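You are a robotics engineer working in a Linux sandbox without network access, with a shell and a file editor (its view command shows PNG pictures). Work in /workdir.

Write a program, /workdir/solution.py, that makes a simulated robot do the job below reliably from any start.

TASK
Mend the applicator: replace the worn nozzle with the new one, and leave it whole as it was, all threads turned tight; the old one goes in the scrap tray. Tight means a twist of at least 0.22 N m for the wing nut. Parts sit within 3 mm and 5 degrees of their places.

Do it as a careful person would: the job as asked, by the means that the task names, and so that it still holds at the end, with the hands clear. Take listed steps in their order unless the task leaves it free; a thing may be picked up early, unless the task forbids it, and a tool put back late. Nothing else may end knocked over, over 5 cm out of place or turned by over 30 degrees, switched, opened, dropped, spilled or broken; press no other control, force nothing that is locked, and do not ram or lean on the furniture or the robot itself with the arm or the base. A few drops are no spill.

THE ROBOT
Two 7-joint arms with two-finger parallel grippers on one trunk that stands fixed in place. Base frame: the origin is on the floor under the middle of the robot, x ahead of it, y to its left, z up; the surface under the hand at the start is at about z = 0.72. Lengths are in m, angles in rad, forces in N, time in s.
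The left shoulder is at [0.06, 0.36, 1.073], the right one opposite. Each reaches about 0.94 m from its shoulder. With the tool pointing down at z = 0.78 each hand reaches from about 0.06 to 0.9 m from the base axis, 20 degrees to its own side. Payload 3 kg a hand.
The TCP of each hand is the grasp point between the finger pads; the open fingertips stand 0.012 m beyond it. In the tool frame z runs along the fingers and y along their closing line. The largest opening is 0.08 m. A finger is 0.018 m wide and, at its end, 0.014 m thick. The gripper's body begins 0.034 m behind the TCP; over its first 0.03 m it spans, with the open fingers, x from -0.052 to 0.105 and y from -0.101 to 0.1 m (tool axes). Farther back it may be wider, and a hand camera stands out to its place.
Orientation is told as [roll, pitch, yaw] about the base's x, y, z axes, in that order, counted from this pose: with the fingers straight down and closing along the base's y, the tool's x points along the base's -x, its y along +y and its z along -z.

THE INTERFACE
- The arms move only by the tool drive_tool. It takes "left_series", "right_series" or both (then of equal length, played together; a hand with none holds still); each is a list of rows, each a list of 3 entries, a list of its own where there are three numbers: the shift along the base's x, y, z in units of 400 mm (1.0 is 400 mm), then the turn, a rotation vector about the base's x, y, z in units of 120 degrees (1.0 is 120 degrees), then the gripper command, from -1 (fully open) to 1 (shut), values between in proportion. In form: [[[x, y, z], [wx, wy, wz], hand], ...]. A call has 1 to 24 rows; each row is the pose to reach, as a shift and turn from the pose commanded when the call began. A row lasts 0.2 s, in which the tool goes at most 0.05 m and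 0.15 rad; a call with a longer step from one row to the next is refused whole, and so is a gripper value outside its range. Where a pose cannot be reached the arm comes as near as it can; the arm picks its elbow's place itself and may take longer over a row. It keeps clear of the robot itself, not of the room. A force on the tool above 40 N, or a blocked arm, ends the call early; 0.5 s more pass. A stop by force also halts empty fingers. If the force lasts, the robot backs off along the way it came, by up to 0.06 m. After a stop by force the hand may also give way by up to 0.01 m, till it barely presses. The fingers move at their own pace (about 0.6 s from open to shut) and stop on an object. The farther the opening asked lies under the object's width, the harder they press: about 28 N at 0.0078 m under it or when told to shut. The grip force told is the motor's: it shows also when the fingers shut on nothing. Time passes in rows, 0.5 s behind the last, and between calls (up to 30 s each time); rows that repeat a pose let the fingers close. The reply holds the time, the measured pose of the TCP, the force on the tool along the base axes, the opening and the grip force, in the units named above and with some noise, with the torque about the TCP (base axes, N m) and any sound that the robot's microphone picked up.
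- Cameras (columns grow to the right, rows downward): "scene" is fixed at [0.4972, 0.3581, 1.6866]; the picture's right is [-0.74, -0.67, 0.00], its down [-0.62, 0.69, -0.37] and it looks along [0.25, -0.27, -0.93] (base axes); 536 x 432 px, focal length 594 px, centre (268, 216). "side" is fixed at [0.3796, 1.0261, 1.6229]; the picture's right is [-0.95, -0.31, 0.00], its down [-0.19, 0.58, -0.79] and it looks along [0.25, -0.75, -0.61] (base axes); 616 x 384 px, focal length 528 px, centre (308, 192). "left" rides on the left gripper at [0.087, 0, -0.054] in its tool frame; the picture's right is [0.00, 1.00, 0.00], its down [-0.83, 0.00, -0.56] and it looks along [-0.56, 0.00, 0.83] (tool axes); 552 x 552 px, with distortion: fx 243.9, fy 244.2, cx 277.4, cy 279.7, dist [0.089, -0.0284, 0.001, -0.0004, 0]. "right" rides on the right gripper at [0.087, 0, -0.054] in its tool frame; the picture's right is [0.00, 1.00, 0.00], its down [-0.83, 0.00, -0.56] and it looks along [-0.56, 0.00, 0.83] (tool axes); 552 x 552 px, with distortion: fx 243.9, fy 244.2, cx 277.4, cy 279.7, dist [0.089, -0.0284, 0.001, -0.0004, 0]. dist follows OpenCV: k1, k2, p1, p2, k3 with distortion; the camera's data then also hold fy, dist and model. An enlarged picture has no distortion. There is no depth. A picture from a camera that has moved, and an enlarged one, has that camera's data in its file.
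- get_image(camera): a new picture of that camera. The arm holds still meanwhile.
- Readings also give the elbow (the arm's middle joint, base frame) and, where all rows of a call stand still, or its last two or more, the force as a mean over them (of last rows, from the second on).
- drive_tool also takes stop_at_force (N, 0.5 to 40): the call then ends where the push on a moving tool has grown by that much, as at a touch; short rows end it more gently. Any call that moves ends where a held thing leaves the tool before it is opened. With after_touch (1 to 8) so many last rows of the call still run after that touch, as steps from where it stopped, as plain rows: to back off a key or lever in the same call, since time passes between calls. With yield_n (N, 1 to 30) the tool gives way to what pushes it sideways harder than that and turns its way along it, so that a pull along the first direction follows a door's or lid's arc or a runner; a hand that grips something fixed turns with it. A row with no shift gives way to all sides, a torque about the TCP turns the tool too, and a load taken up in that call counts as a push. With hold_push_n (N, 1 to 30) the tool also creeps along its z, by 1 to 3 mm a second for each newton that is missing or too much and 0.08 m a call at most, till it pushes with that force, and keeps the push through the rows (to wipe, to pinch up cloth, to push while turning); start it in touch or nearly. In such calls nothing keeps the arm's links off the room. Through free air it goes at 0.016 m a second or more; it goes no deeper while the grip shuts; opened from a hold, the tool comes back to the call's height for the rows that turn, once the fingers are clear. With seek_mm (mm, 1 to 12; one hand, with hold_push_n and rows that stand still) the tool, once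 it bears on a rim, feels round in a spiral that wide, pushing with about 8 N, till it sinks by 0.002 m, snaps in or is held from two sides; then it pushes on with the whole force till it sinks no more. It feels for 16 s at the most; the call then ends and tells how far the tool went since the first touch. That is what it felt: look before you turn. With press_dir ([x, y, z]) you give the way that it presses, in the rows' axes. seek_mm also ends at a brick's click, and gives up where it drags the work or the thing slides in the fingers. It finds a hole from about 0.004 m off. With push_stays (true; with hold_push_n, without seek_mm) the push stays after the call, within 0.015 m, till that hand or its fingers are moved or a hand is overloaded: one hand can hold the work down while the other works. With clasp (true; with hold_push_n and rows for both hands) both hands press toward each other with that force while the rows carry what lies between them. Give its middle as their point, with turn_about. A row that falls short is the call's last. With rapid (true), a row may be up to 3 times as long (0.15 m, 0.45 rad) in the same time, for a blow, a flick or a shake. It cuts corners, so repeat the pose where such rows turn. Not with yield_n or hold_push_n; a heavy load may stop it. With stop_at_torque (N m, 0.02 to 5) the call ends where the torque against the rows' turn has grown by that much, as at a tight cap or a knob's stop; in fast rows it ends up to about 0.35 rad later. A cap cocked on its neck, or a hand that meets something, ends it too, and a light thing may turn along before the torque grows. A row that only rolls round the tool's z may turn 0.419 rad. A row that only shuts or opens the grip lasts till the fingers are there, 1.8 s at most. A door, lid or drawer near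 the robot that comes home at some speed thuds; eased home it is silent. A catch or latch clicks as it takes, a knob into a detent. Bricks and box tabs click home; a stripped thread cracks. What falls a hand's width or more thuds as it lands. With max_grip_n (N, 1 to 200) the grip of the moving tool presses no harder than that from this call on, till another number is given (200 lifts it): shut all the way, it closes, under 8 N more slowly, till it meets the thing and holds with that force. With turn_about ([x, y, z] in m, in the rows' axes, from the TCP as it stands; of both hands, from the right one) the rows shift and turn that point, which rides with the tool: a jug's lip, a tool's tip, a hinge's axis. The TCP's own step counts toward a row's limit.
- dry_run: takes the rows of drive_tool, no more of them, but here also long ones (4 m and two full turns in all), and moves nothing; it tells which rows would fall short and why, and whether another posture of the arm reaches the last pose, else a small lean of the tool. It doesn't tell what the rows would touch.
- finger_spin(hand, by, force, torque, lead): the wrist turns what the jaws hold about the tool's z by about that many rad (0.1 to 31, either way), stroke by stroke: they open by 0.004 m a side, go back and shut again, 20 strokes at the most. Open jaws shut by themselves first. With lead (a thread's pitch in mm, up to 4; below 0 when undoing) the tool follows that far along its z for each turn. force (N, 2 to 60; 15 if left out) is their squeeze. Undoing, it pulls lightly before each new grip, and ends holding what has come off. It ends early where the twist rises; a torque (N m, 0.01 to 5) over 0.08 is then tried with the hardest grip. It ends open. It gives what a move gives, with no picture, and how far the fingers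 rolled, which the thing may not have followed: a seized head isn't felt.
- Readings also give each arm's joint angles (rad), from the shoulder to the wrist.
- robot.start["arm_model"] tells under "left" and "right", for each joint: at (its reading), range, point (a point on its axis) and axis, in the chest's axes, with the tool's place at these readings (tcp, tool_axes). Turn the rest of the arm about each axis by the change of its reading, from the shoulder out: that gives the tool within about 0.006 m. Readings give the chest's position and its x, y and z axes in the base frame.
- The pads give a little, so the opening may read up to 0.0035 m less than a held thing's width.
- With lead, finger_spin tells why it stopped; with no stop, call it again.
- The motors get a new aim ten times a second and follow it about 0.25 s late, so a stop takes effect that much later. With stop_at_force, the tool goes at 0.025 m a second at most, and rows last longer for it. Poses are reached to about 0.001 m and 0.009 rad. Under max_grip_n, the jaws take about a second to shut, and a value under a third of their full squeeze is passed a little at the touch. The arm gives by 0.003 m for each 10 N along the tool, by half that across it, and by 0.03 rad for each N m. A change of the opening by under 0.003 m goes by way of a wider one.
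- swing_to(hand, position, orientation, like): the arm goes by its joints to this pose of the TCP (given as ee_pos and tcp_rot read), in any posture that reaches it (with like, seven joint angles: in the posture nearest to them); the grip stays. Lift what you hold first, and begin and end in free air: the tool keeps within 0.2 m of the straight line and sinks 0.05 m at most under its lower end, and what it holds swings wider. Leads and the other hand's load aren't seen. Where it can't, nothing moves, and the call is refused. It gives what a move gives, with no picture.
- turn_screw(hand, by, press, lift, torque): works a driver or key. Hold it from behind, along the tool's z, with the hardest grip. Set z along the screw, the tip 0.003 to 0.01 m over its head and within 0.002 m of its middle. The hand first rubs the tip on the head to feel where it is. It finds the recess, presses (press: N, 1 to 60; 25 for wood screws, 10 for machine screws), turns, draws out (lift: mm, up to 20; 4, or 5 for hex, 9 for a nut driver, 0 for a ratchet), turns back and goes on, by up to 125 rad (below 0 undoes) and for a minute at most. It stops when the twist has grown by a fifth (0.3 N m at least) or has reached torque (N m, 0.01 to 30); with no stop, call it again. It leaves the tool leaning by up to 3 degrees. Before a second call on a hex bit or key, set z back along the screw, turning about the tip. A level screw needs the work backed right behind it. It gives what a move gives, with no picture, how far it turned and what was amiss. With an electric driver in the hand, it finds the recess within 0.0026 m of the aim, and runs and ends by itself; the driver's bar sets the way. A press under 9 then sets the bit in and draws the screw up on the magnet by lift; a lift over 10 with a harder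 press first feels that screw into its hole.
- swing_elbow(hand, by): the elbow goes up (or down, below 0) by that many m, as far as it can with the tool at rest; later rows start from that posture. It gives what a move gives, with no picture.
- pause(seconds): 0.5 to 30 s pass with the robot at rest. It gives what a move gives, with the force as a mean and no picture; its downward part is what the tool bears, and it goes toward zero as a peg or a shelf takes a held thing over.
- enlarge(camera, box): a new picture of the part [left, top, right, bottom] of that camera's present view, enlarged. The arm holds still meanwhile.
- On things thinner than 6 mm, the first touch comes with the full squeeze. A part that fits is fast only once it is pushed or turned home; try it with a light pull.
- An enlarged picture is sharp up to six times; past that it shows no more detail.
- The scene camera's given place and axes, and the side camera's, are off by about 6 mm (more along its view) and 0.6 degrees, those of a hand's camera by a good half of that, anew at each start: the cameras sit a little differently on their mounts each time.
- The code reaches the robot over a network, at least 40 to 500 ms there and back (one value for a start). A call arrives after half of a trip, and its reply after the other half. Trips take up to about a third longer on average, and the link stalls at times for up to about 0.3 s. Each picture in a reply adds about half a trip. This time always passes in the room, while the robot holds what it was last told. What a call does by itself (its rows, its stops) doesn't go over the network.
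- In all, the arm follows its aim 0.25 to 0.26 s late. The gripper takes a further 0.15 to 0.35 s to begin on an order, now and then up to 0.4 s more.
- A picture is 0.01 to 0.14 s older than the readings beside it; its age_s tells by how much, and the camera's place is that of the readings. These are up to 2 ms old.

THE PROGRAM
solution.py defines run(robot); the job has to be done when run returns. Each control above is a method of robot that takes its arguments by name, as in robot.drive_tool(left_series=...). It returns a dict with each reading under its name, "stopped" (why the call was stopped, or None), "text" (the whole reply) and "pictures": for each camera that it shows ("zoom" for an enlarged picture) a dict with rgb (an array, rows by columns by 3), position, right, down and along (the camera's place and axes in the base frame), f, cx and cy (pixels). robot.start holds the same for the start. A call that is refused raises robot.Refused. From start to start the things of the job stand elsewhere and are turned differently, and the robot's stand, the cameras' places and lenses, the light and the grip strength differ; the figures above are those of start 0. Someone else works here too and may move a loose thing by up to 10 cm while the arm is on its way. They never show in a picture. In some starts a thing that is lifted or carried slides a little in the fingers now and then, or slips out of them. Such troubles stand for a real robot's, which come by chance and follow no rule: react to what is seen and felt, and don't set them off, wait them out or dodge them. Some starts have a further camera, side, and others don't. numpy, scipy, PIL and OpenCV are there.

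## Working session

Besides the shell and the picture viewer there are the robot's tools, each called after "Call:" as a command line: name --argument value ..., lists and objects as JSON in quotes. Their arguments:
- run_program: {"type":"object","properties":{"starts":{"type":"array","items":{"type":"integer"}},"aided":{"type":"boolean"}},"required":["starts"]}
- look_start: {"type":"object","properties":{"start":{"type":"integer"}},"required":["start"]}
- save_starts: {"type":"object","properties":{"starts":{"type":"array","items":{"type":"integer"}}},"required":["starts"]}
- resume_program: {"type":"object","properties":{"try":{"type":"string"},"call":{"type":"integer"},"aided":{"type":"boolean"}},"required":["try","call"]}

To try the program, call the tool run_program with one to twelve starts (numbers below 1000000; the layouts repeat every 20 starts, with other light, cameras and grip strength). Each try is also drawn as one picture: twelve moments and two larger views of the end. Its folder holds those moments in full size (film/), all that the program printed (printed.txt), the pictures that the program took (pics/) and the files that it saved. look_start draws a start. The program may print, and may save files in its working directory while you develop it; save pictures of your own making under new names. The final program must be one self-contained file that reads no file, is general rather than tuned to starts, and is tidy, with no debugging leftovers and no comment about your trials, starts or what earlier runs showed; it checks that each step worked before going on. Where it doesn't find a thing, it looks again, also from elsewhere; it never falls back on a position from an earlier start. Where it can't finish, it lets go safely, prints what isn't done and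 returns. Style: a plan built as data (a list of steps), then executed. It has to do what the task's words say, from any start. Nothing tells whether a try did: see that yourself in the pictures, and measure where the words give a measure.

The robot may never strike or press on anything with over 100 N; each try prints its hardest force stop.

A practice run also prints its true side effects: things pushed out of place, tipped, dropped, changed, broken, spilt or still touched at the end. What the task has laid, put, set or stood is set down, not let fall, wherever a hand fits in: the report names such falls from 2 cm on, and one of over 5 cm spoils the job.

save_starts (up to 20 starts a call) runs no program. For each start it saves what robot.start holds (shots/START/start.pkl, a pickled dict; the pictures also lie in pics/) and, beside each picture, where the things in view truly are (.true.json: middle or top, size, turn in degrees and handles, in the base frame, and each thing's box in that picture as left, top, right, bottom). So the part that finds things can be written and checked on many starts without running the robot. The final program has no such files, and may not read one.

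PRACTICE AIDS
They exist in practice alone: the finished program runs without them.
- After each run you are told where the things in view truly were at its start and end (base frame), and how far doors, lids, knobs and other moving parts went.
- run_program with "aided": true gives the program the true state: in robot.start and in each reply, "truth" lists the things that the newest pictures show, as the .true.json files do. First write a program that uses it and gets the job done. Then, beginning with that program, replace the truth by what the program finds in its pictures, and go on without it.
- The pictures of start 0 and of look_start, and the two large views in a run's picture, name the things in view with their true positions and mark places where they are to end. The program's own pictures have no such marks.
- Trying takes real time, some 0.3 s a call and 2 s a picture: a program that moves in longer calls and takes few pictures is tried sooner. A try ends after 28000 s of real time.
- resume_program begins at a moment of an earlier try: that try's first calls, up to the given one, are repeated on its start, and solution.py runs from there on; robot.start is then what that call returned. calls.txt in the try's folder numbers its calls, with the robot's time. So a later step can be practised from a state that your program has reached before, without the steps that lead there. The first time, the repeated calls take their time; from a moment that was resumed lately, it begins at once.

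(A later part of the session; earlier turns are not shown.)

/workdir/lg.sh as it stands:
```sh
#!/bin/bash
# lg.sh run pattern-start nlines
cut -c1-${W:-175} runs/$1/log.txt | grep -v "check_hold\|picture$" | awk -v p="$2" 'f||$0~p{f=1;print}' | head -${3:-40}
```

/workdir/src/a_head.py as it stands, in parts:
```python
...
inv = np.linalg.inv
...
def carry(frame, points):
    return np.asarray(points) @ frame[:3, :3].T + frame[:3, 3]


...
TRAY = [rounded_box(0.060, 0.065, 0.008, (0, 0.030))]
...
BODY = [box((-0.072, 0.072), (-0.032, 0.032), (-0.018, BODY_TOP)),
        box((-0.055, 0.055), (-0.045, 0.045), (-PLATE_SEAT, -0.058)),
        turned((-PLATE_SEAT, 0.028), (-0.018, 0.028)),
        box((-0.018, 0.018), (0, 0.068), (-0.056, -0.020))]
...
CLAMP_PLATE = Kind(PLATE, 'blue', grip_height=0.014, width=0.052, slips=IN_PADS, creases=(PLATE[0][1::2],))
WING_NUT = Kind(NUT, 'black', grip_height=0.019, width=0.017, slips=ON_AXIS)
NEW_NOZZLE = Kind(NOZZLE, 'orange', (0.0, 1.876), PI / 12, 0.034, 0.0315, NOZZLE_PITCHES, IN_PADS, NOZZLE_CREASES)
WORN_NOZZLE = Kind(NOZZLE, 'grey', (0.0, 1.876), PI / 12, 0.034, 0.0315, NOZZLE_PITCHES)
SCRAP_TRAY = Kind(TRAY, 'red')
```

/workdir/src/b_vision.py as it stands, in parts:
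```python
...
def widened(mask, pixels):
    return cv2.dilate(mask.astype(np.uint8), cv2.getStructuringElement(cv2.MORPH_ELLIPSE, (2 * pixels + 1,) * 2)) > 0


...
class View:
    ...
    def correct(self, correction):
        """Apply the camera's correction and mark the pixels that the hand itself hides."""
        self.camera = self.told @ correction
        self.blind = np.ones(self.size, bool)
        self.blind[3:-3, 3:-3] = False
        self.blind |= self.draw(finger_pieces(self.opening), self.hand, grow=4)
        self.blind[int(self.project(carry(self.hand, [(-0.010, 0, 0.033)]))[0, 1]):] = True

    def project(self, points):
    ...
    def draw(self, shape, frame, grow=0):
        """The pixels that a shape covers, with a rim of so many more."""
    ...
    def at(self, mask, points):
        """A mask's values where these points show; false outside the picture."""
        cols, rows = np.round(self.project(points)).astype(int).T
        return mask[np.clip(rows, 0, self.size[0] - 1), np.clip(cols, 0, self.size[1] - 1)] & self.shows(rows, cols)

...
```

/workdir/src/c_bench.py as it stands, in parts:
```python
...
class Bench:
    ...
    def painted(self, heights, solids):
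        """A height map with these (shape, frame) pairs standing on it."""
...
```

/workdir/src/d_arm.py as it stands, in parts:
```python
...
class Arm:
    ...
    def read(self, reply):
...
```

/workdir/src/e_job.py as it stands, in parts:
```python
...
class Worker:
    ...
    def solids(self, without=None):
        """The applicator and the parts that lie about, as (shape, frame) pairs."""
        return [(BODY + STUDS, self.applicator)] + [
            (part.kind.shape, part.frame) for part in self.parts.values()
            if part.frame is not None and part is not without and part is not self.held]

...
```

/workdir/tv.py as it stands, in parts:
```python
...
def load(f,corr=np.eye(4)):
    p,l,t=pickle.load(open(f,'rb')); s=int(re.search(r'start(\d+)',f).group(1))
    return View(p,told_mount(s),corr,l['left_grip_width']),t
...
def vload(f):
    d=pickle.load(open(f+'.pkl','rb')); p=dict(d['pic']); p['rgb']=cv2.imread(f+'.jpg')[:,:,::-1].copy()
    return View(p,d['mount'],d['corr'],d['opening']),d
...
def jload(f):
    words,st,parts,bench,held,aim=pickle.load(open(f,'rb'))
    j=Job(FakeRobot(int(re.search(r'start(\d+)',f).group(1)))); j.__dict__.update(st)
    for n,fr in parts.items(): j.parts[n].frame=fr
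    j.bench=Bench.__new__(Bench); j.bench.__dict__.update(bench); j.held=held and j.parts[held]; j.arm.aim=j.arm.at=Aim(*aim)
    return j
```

View /workdir/m.png

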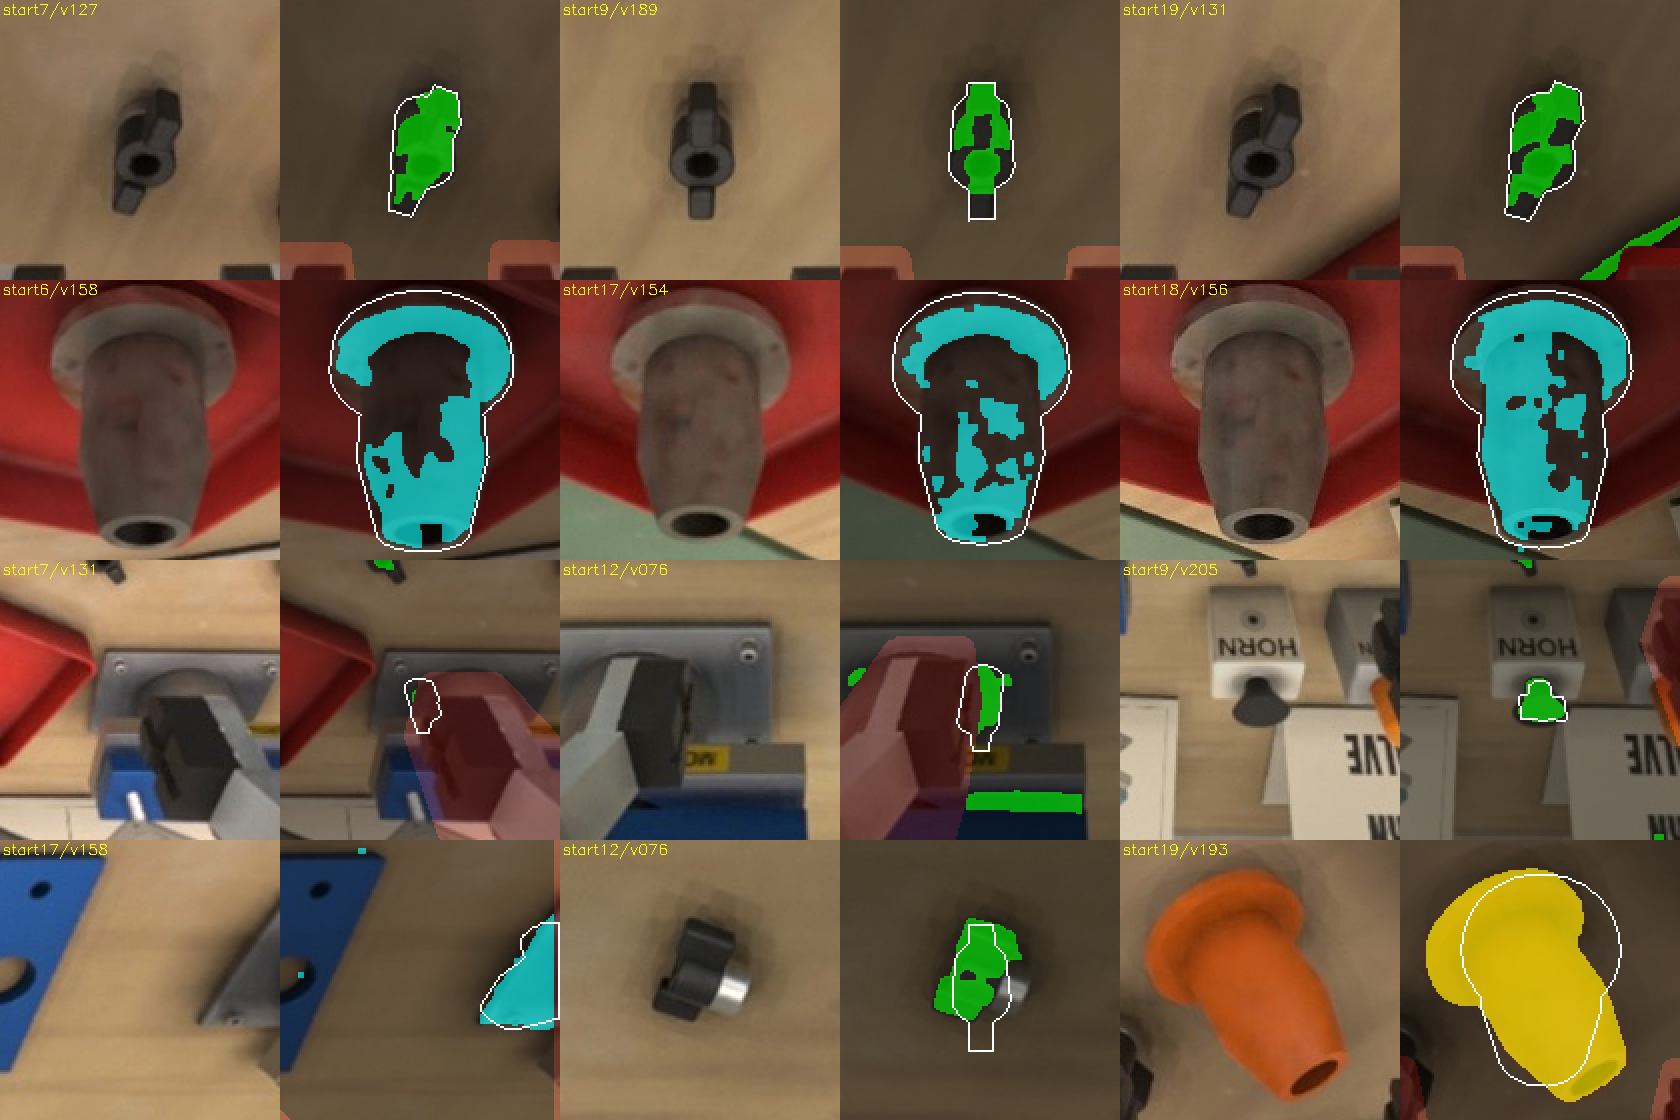

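```bash
cd /workdir && cat > t5.py <<'E'
exec(open('tv.py').read())
import os
K={'clamp plate':CLAMP_PLATE,'new nozzle':NEW_NOZZLE,'worn nozzle':WORN_NOZZLE,'left nut':WING_NUT,'right nut':WING_NUT,'scrap tray':SCRAP_TRAY}
data={}
for r in sorted(glob.glob('runs/01[57]_*'))+['runs/013_start0','runs/014_start13']:
    st=sorted(glob.glob(r+'/state*.pkl'))[1]; j=jload(st); b=j.bench
    rows=[]
    for f in sorted(glob.glob(r+'/v*.pkl')):
        v,d=vload(f[:-4]); raw=cv2.GaussianBlur(cv2.imread(f[:-3]+'jpg')[:,:,::-1].astype(np.float32),(0,0),0.8)
        if d['app'] is None: v.correct(j.correction); parts={n:p.frame for n,p in j.parts.items()}
        else: parts=dict(d['parts'])
        if d['held']: parts[d['held']]=v.hand@inv(d['grip'])
        ok={}
        for n,fr in parts.items():
            T=[t for t in d['truth'] or [] if t['name']==('wing nut' if 'nut' in n else n) and 'centre' in t]
            c=carry(fr,K[n].middle)
            ok[n]=bool(T) and min(np.linalg.norm(t['centre']-c) for t in T)<0.004
        sol={n:v.draw(TRAY if n=='scrap tray' else K[n].shape,fr) for n,fr in parts.items()}
        sol['steel']=v.draw(BODY,j.applicator)
        out={}
        er=lambda m,k:~widened(~m,k)
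        for n,m in sol.items():
            if n!='steel' and not ok[n]: continue
            others=[s for o,s in sol.items() if o!=n and not (o=='steel' and n!='scrap tray' and parts[n][2,3]>0.76) and not (o=='scrap tray' and n=='worn nozzle') and not(o=='clamp plate' and n in('left nut','right nut') )]
            m=er(m,2)&~widened(np.any(others,0),3)&~v.blind
            if n=='worn nozzle' and np.linalg.norm(parts[n][:2,3]-parts['scrap tray'][:2,3])<0.05: n='worn in tray'
            if m.sum()>20: out['nut' if 'nut' in n else n]=raw[m][::1+m.sum()//300]
        bare=~widened(b.painted(b.ground,j.solids())>b.level+0.002,4)
        pts=np.column_stack([b.spots[bare],np.full(bare.sum(),b.level)])
        front=((pts-v.camera[:3,3])@v.camera[:3,2]>0.03); pts=pts[front]
        good=v.at(~v.blind&~widened(np.any(list(sol.values()),0),3),pts); px=np.round(v.project(pts[good])).astype(int)
        if len(px)>20: out['wood']=raw[px[:,1],px[:,0]]
        rows.append((f,out))
    data[r]=rows
    w=np.array([np.median(o['wood'],0) for f,o in rows if 'wood' in o])
    print(r,'wood',np.round(np.median(w,0)),'g range',np.round(np.percentile(w[:,1],[0,10,50,90,100])),'r/g',np.round(np.percentile(w[:,0]/w[:,1],[5,95]),2),'b/g',np.round(np.percentile(w[:,2]/w[:,1],[5,95]),2))
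pickle.dump(data,open('pix.pkl','wb'))
E
time python t5.py
```

```text
runs/015_start1 wood [133. 114.  89.] g range [ 94. 103. 114. 122. 131.] r/g [1.16 1.18] b/g [0.77 0.78]
runs/015_start10 wood [143. 115.  87.] g range [101. 105. 115. 127. 133.] r/g [1.24 1.26] b/g [0.74 0.78]
runs/015_start11 wood [151. 134. 112.] g range [113. 119. 134. 148. 155.] r/g [1.12 1.14] b/g [0.82 0.85]
runs/015_start15 wood [130. 105.  80.] g range [ 82.  91. 105. 114. 120.] r/g [1.2  1.24] b/g [0.75 0.78]
runs/015_start16 wood [141. 121.  93.] g range [ 85. 107. 121. 130. 133.] r/g [1.15 1.18] b/g [0.76 0.79]
runs/015_start8 wood [135. 113.  80.] g range [ 85.  99. 113. 120. 131.] r/g [1.18 1.2 ] b/g [0.7  0.72]
runs/017_start12 wood [152. 129.  94.] g range [109. 121. 129. 133. 139.] r/g [1.17 1.19] b/g [0.72 0.74]
runs/017_start14 wood [139. 113.  84.] g range [ 93. 102. 113. 119. 132.] r/g [1.22 1.24] b/g [0.73 0.76]
runs/017_start17 wood [136. 111.  79.] g range [ 93. 101. 111. 121. 133.] r/g [1.22 1.24] b/g [0.71 0.73]
runs/017_start18 wood [136. 108.  78.] g range [ 82.  93. 108. 120. 125.] r/g [1.24 1.28] b/g [0.7  0.73]
runs/017_start19 wood [152. 125.  95.] g range [112. 116. 125. 138. 152.] r/g [1.21 1.24] b/g [0.74 0.77]
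runs/017_start2 wood [149. 130. 106.] g range [101. 118. 130. 142. 147.] r/g [1.14 1.17] b/g [0.81 0.83]
runs/017_start3 wood [178. 155. 119.] g range [117. 141. 155. 163. 175.] r/g [1.15 1.16] b/g [0.75 0.77]
runs/017_start4 wood [139. 124. 101.] g range [103. 113. 124. 131. 137.] r/g [1.12 1.13] b/g [0.81 0.84]
runs/017_start5 wood [158. 140. 110.] g range [124. 130. 140. 150. 165.] r/g [1.12 1.14] b/g [0.78 0.8 ]
runs/017_start6 wood [160. 131.  99.] g range [104. 117. 131. 137. 144.] r/g [1.21 1.23] b/g [0.75 0.77]
runs/017_start7 wood [150. 121.  90.] g range [ 90. 110. 121. 135. 138.] r/g [1.22 1.24] b/g [0.73 0.75]
runs/017_start9 wood [174. 147. 109.] g range [120. 132. 147. 160. 167.] r/g [1.18 1.2 ] b/g [0.72 0.74]Traceback (most recent call last):
  File "/workdir/t5.py", line 6, in <module>
    st=sorted(glob.glob(r+'/state*.pkl'))[1]; j=jload(st); b=j.bench
                                                ~~~~~^^^^
  File "<string>", line 33, in jload
ValueError: not enough values to unpack (expected 6, got 4)

real	0m41.769s
user	0m36.591s
sys	0m1.883s
```

```bash
cd /workdir && W=190 ./lg.sh 017_start19 "^.191 " 40 | grep -v "confirm\|spot"; W=190 ./lg.sh 017_start4 "^.228 " 12
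```

```text
[192 432s]   drive 9  [0.7333, 0.0671, 0.8083] [-0.002, 0.134, -0.724] F [-0.3, 0.2, -0.1] T -0.03 w 0.0498 
[194 437s]   drive 17  [0.6236, 0.1093, 0.8782] [0.0, 0.879, -0.518] F [-0.1, 0.2, 0.2] T 0.01 w 0.0498 
[194 437s] take TROUBLE a move was stopped (the hand fell short of its aim)
[195 438s]   drive 1  [0.6234, 0.1094, 0.8781] [0.0, 0.879, -0.518] F [-0.1, -0.1, -0.3] T -0.02 w 0.0669 
[196 440s]   drive 9 {'stop_at_force': 15} [0.623, 0.1112, 0.9188] [0.0, 0.879, -0.518] F [0.1, -0.4, 0.6] T 0.01 w 0.0669 
[197 442s]   drive 11  [0.6048, 0.1185, 0.888] [-0.002, 0.923, -0.503] F [0.3, 0.1, -0.4] T 0.0 w 0.0536 
[197 442s] take TROUBLE a move was stopped (the hand fell short of its aim)
[198 443s]   drive 1  [0.6049, 0.1184, 0.8882] [-0.004, 0.922, -0.502] F [-0.7, 0.9, -0.6] T -0.01 w 0.0704 
[199 446s]   drive 9 {'stop_at_force': 15} [0.6053, 0.1182, 0.9281] [-0.002, 0.922, -0.502] F [0.3, -0.8, -0.4] T 0.0 w 0.0704 
[200 448s]   drive 12  [0.6017, 0.1204, 0.8901] [-0.005, 0.946, -0.498] F [-0.5, -0.2, -0.4] T 0.0 w 0.0583 
[200 448s] take TROUBLE a move was stopped (the hand fell short of its aim)
[200 448s] ===== let go
[201 449s]   drive 1  [0.6014, 0.1206, 0.8898] [-0.005, 0.948, -0.499] F [-0.3, 0.1, -0.1] T 0.0 w 0.0754 
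[202 451s]   drive 9 {'stop_at_force': 15} [0.6011, 0.1195, 0.9306] [-0.005, 0.948, -0.497] F [-0.2, 0.0, 0.1] T -0.01 w 0.0754 
[202 451s] ===== put down what is held
[202 451s] ===== withdraw the hand
[203 453s]   drive 13  [0.5991, 0.1229, 0.9742] [-0.007, 0.925, -0.492] F [-1.2, 0.0, 0.5] T 0.01 w 0.0754 
[204 454s]   drive 1  [0.5993, 0.124, 0.9741] [-0.007, 0.927, -0.49] F [-0.5, 0.2, 0.7] T -0.01 w 0.0802 
[205 456s]   drive 8 {'stop_at_force': 15} [0.6, 0.1236, 1.014] [-0.007, 0.927, -0.492] F [0.1, 0.4, -0.2] T 0.02 w 0.0802 
[206 457s]   drive 12  [0.5975, 0.1285, 1.0147] [0.005, 0.911, -0.473] F [1.5, 0.5, 0.3] T -0.03 w 0.0802 
[207 458s]   drive 1  [0.5974, 0.1282, 1.0148] [0.005, 0.911, -0.473] F [-0.8, -1.5, 0.1] T -0.02 w 0.0802 
[208 460s]   drive 9 {'stop_at_force': 15} [0.5972, 0.1273, 1.0536] [0.005, 0.912, -0.473] F [-0.4, -0.6, -0.5] T 0.02 w 0.0802 
[209 466s]   drive 11  [0.5103, 0.309, 1.0211] [-0.003, 0.002, -0.002] F [-0.1, 0.2, 0.0] T -0.01 w 0.0802 
[228 499s] confirm False right nut at [ 0.6105 -0.0304  0.7634] yaw -44.5 lean 0.1 | err [-54.5 -76.4  30.4] true yaw -14.0 tilt 0 agree 0.00  
[228 499s] spot True right nut at [0.6656 0.0465 0.7328] yaw -13.2 lean 0.0 | err [ 0.6  0.5 -0.2] true yaw -14.0 tilt 0 score 0.81  
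[229 501s]   drive 9  [0.6656, 0.0463, 0.7934] [-0.004, 0.0, -0.232] F [0.8, 0.9, 0.6] T -0.03 w 0.034 
[230 501s] confirm True right nut at [0.6654 0.0461 0.7328] yaw -13.6 lean 0.0 | err [ 0.4  0.1 -0.2] true yaw -14.0 tilt 0 agree 0.85  
[231 502s]   drive 1  [0.6656, 0.0463, 0.7936] [-0.004, 0.0, -0.234] F [-0.6, 0.9, -0.1] T 0.03 w 0.034 
[232 505s]   drive 11 {'stop_at_force': 5} [0.6657, 0.0462, 0.7468] [0.009, 0.004, -0.241] F [-0.3, -0.3, -1.1] T -0.02 w 0.034 ["stopped in row 11 (left hand): the force on the tool changed
[232 505s] take TROUBLE the hand met something on its way down
[233 506s]   drive 1  [0.6648, 0.0466, 0.7471] [0.0, -0.002, -0.241] F [0.5, -0.5, -0.2] T 0.03 w 0.0508 
[234 509s]   drive 9 {'stop_at_force': 15} [0.665, 0.0464, 0.7875] [0.0, -0.002, -0.241] F [0.5, 0.4, 0.6] T 0.0 w 0.0508 
[235 513s]   drive 15  [0.6651, 0.0458, 0.791] [0.0, 0.006, -1.874] F [0.2, 0.3, 0.2] T 0.0 w 0.043 
[236 517s]   drive 14  [0.6657, 0.0458, 0.7944] [-0.004, 0.0, 2.911] F [-0.1, -0.2, 0.5] T -0.01 w 0.035 
[237 517s] confirm True right nut at [0.665  0.0464 0.7328] yaw -13.8 lean 0.0 | err [-0.   0.4 -0.2] true yaw -14.0 tilt 0 agree 0.87  
```

```bash
cd /workdir && sed -i "s/+\['runs\/013_start0','runs\/014_start13'\]//; s/^    print(r,'wood'.*//" t5.py && python t5.py && cat > t6.py <<'E'
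import pickle,numpy as np,cv2
data=pickle.load(open('pix.pkl','rb'))
C={}
for r,rows in data.items():
    w=np.median(np.vstack([o['wood'] for f,o in rows[:14] if 'wood' in o]),0)
    for f,o in rows:
        for n,p in o.items(): C.setdefault(n,[]).append(p/w*100)
C={n:np.vstack(v) for n,v in C.items()}
pickle.dump(C,open('pixn.pkl','wb'))
def hist(x,y,xr,yr,name,xl,yl,S=300):
    h=np.histogram2d(y,x,S//2,[yr,xr])[0][::-1]; h=np.log1p(h)/np.log1p(h.max())
    im=cv2.resize(cv2.applyColorMap((h*255).astype(np.uint8),cv2.COLORMAP_INFERNO),(S,S),interpolation=0)
    for t in np.arange(-3,3,0.5):
        if xr[0]<t<xr[1]: c=int((t-xr[0])/(xr[1]-xr[0])*S); cv2.line(im,(c,0),(c,S),(60,60,60) if t else (130,130,130)); cv2.putText(im,str(t),(c,S-3),0,0.35,(255,255,255))
        if yr[0]<t<yr[1]: c=S-int((t-yr[0])/(yr[1]-yr[0])*S); cv2.line(im,(0,c),(S,c),(60,60,60) if t else (130,130,130)); cv2.putText(im,str(t),(0,c),0,0.35,(255,255,255))
    cv2.putText(im,f'{name} x={xl} y={yl}',(25,14),0,0.45,(0,255,0)); cv2.rectangle(im,(0,0),(S-1,S-1),(255,255,255)); return im
A=[];B=[]
names=['wood','steel','nut','worn nozzle','worn in tray','scrap tray','new nozzle','clamp plate']
for n in names:
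    p=C[n]+4; R,Bl,L=np.log(p[:,0]/p[:,1]),np.log(p[:,2]/p[:,1]),np.log(p.max(1)/100)
    print(n,len(p),*[np.round(np.percentile(q,[2,10,50,90,98]),2) for q in (R,Bl,L)])
    A.append(hist(R,Bl,(-1.1,1.4),(-1.1,1.4),n,'r/g','b/g')); B.append(hist(Bl,L,(-1.1,1.4),(-2.3,0.9),n,'b/g','max'))
cv2.imwrite('m.png',np.vstack([np.hstack(A[:4]),np.hstack(B[:4]),np.hstack(A[4:]),np.hstack(B[4:])]))
E
python t6.py
```

```text
wood 1776757 [-0.1  -0.02 -0.    0.02  0.03] [-0.04 -0.02 -0.    0.05  0.16] [-0.29 -0.11  0.04  0.16  0.3 ]
steel 152843 [-0.25 -0.16 -0.12 -0.01  0.05] [-0.42  0.05  0.23  0.29  0.47] [-0.84 -0.57 -0.13  0.31  0.57]
nut 133221 [-0.47 -0.18 -0.09  0.02  0.09] [-0.12 -0.01  0.18  0.37  0.7 ] [-2.26 -1.61 -0.98 -0.44 -0.19]
worn nozzle 28861 [-0.83 -0.52 -0.1  -0.05 -0.01] [-0.02  0.05  0.13  0.69  0.82] [-1.56 -1.26 -0.44  0.09  0.42]
worn in tray 32238 [-0.12 -0.09 -0.01  0.31  0.88] [0.01 0.08 0.13 0.17 0.19] [-1.15 -0.74 -0.34 -0.06  0.1 ]
scrap tray 134670 [0.17 0.58 0.83 1.08 1.24] [-0.16 -0.04  0.11  0.19  0.21] [-1.1  -0.76 -0.28  0.09  0.19]
new nozzle 105034 [0.36 0.45 0.58 0.69 1.04] [-1.29 -1.02 -0.67 -0.25 -0.11] [-0.87 -0.42 -0.02  0.2   0.31]
clamp plate 136147 [-0.92 -0.86 -0.79 -0.46 -0.12] [0.23 0.64 0.81 0.85 0.87] [-0.67 -0.33  0.27  0.57  0.73]
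```

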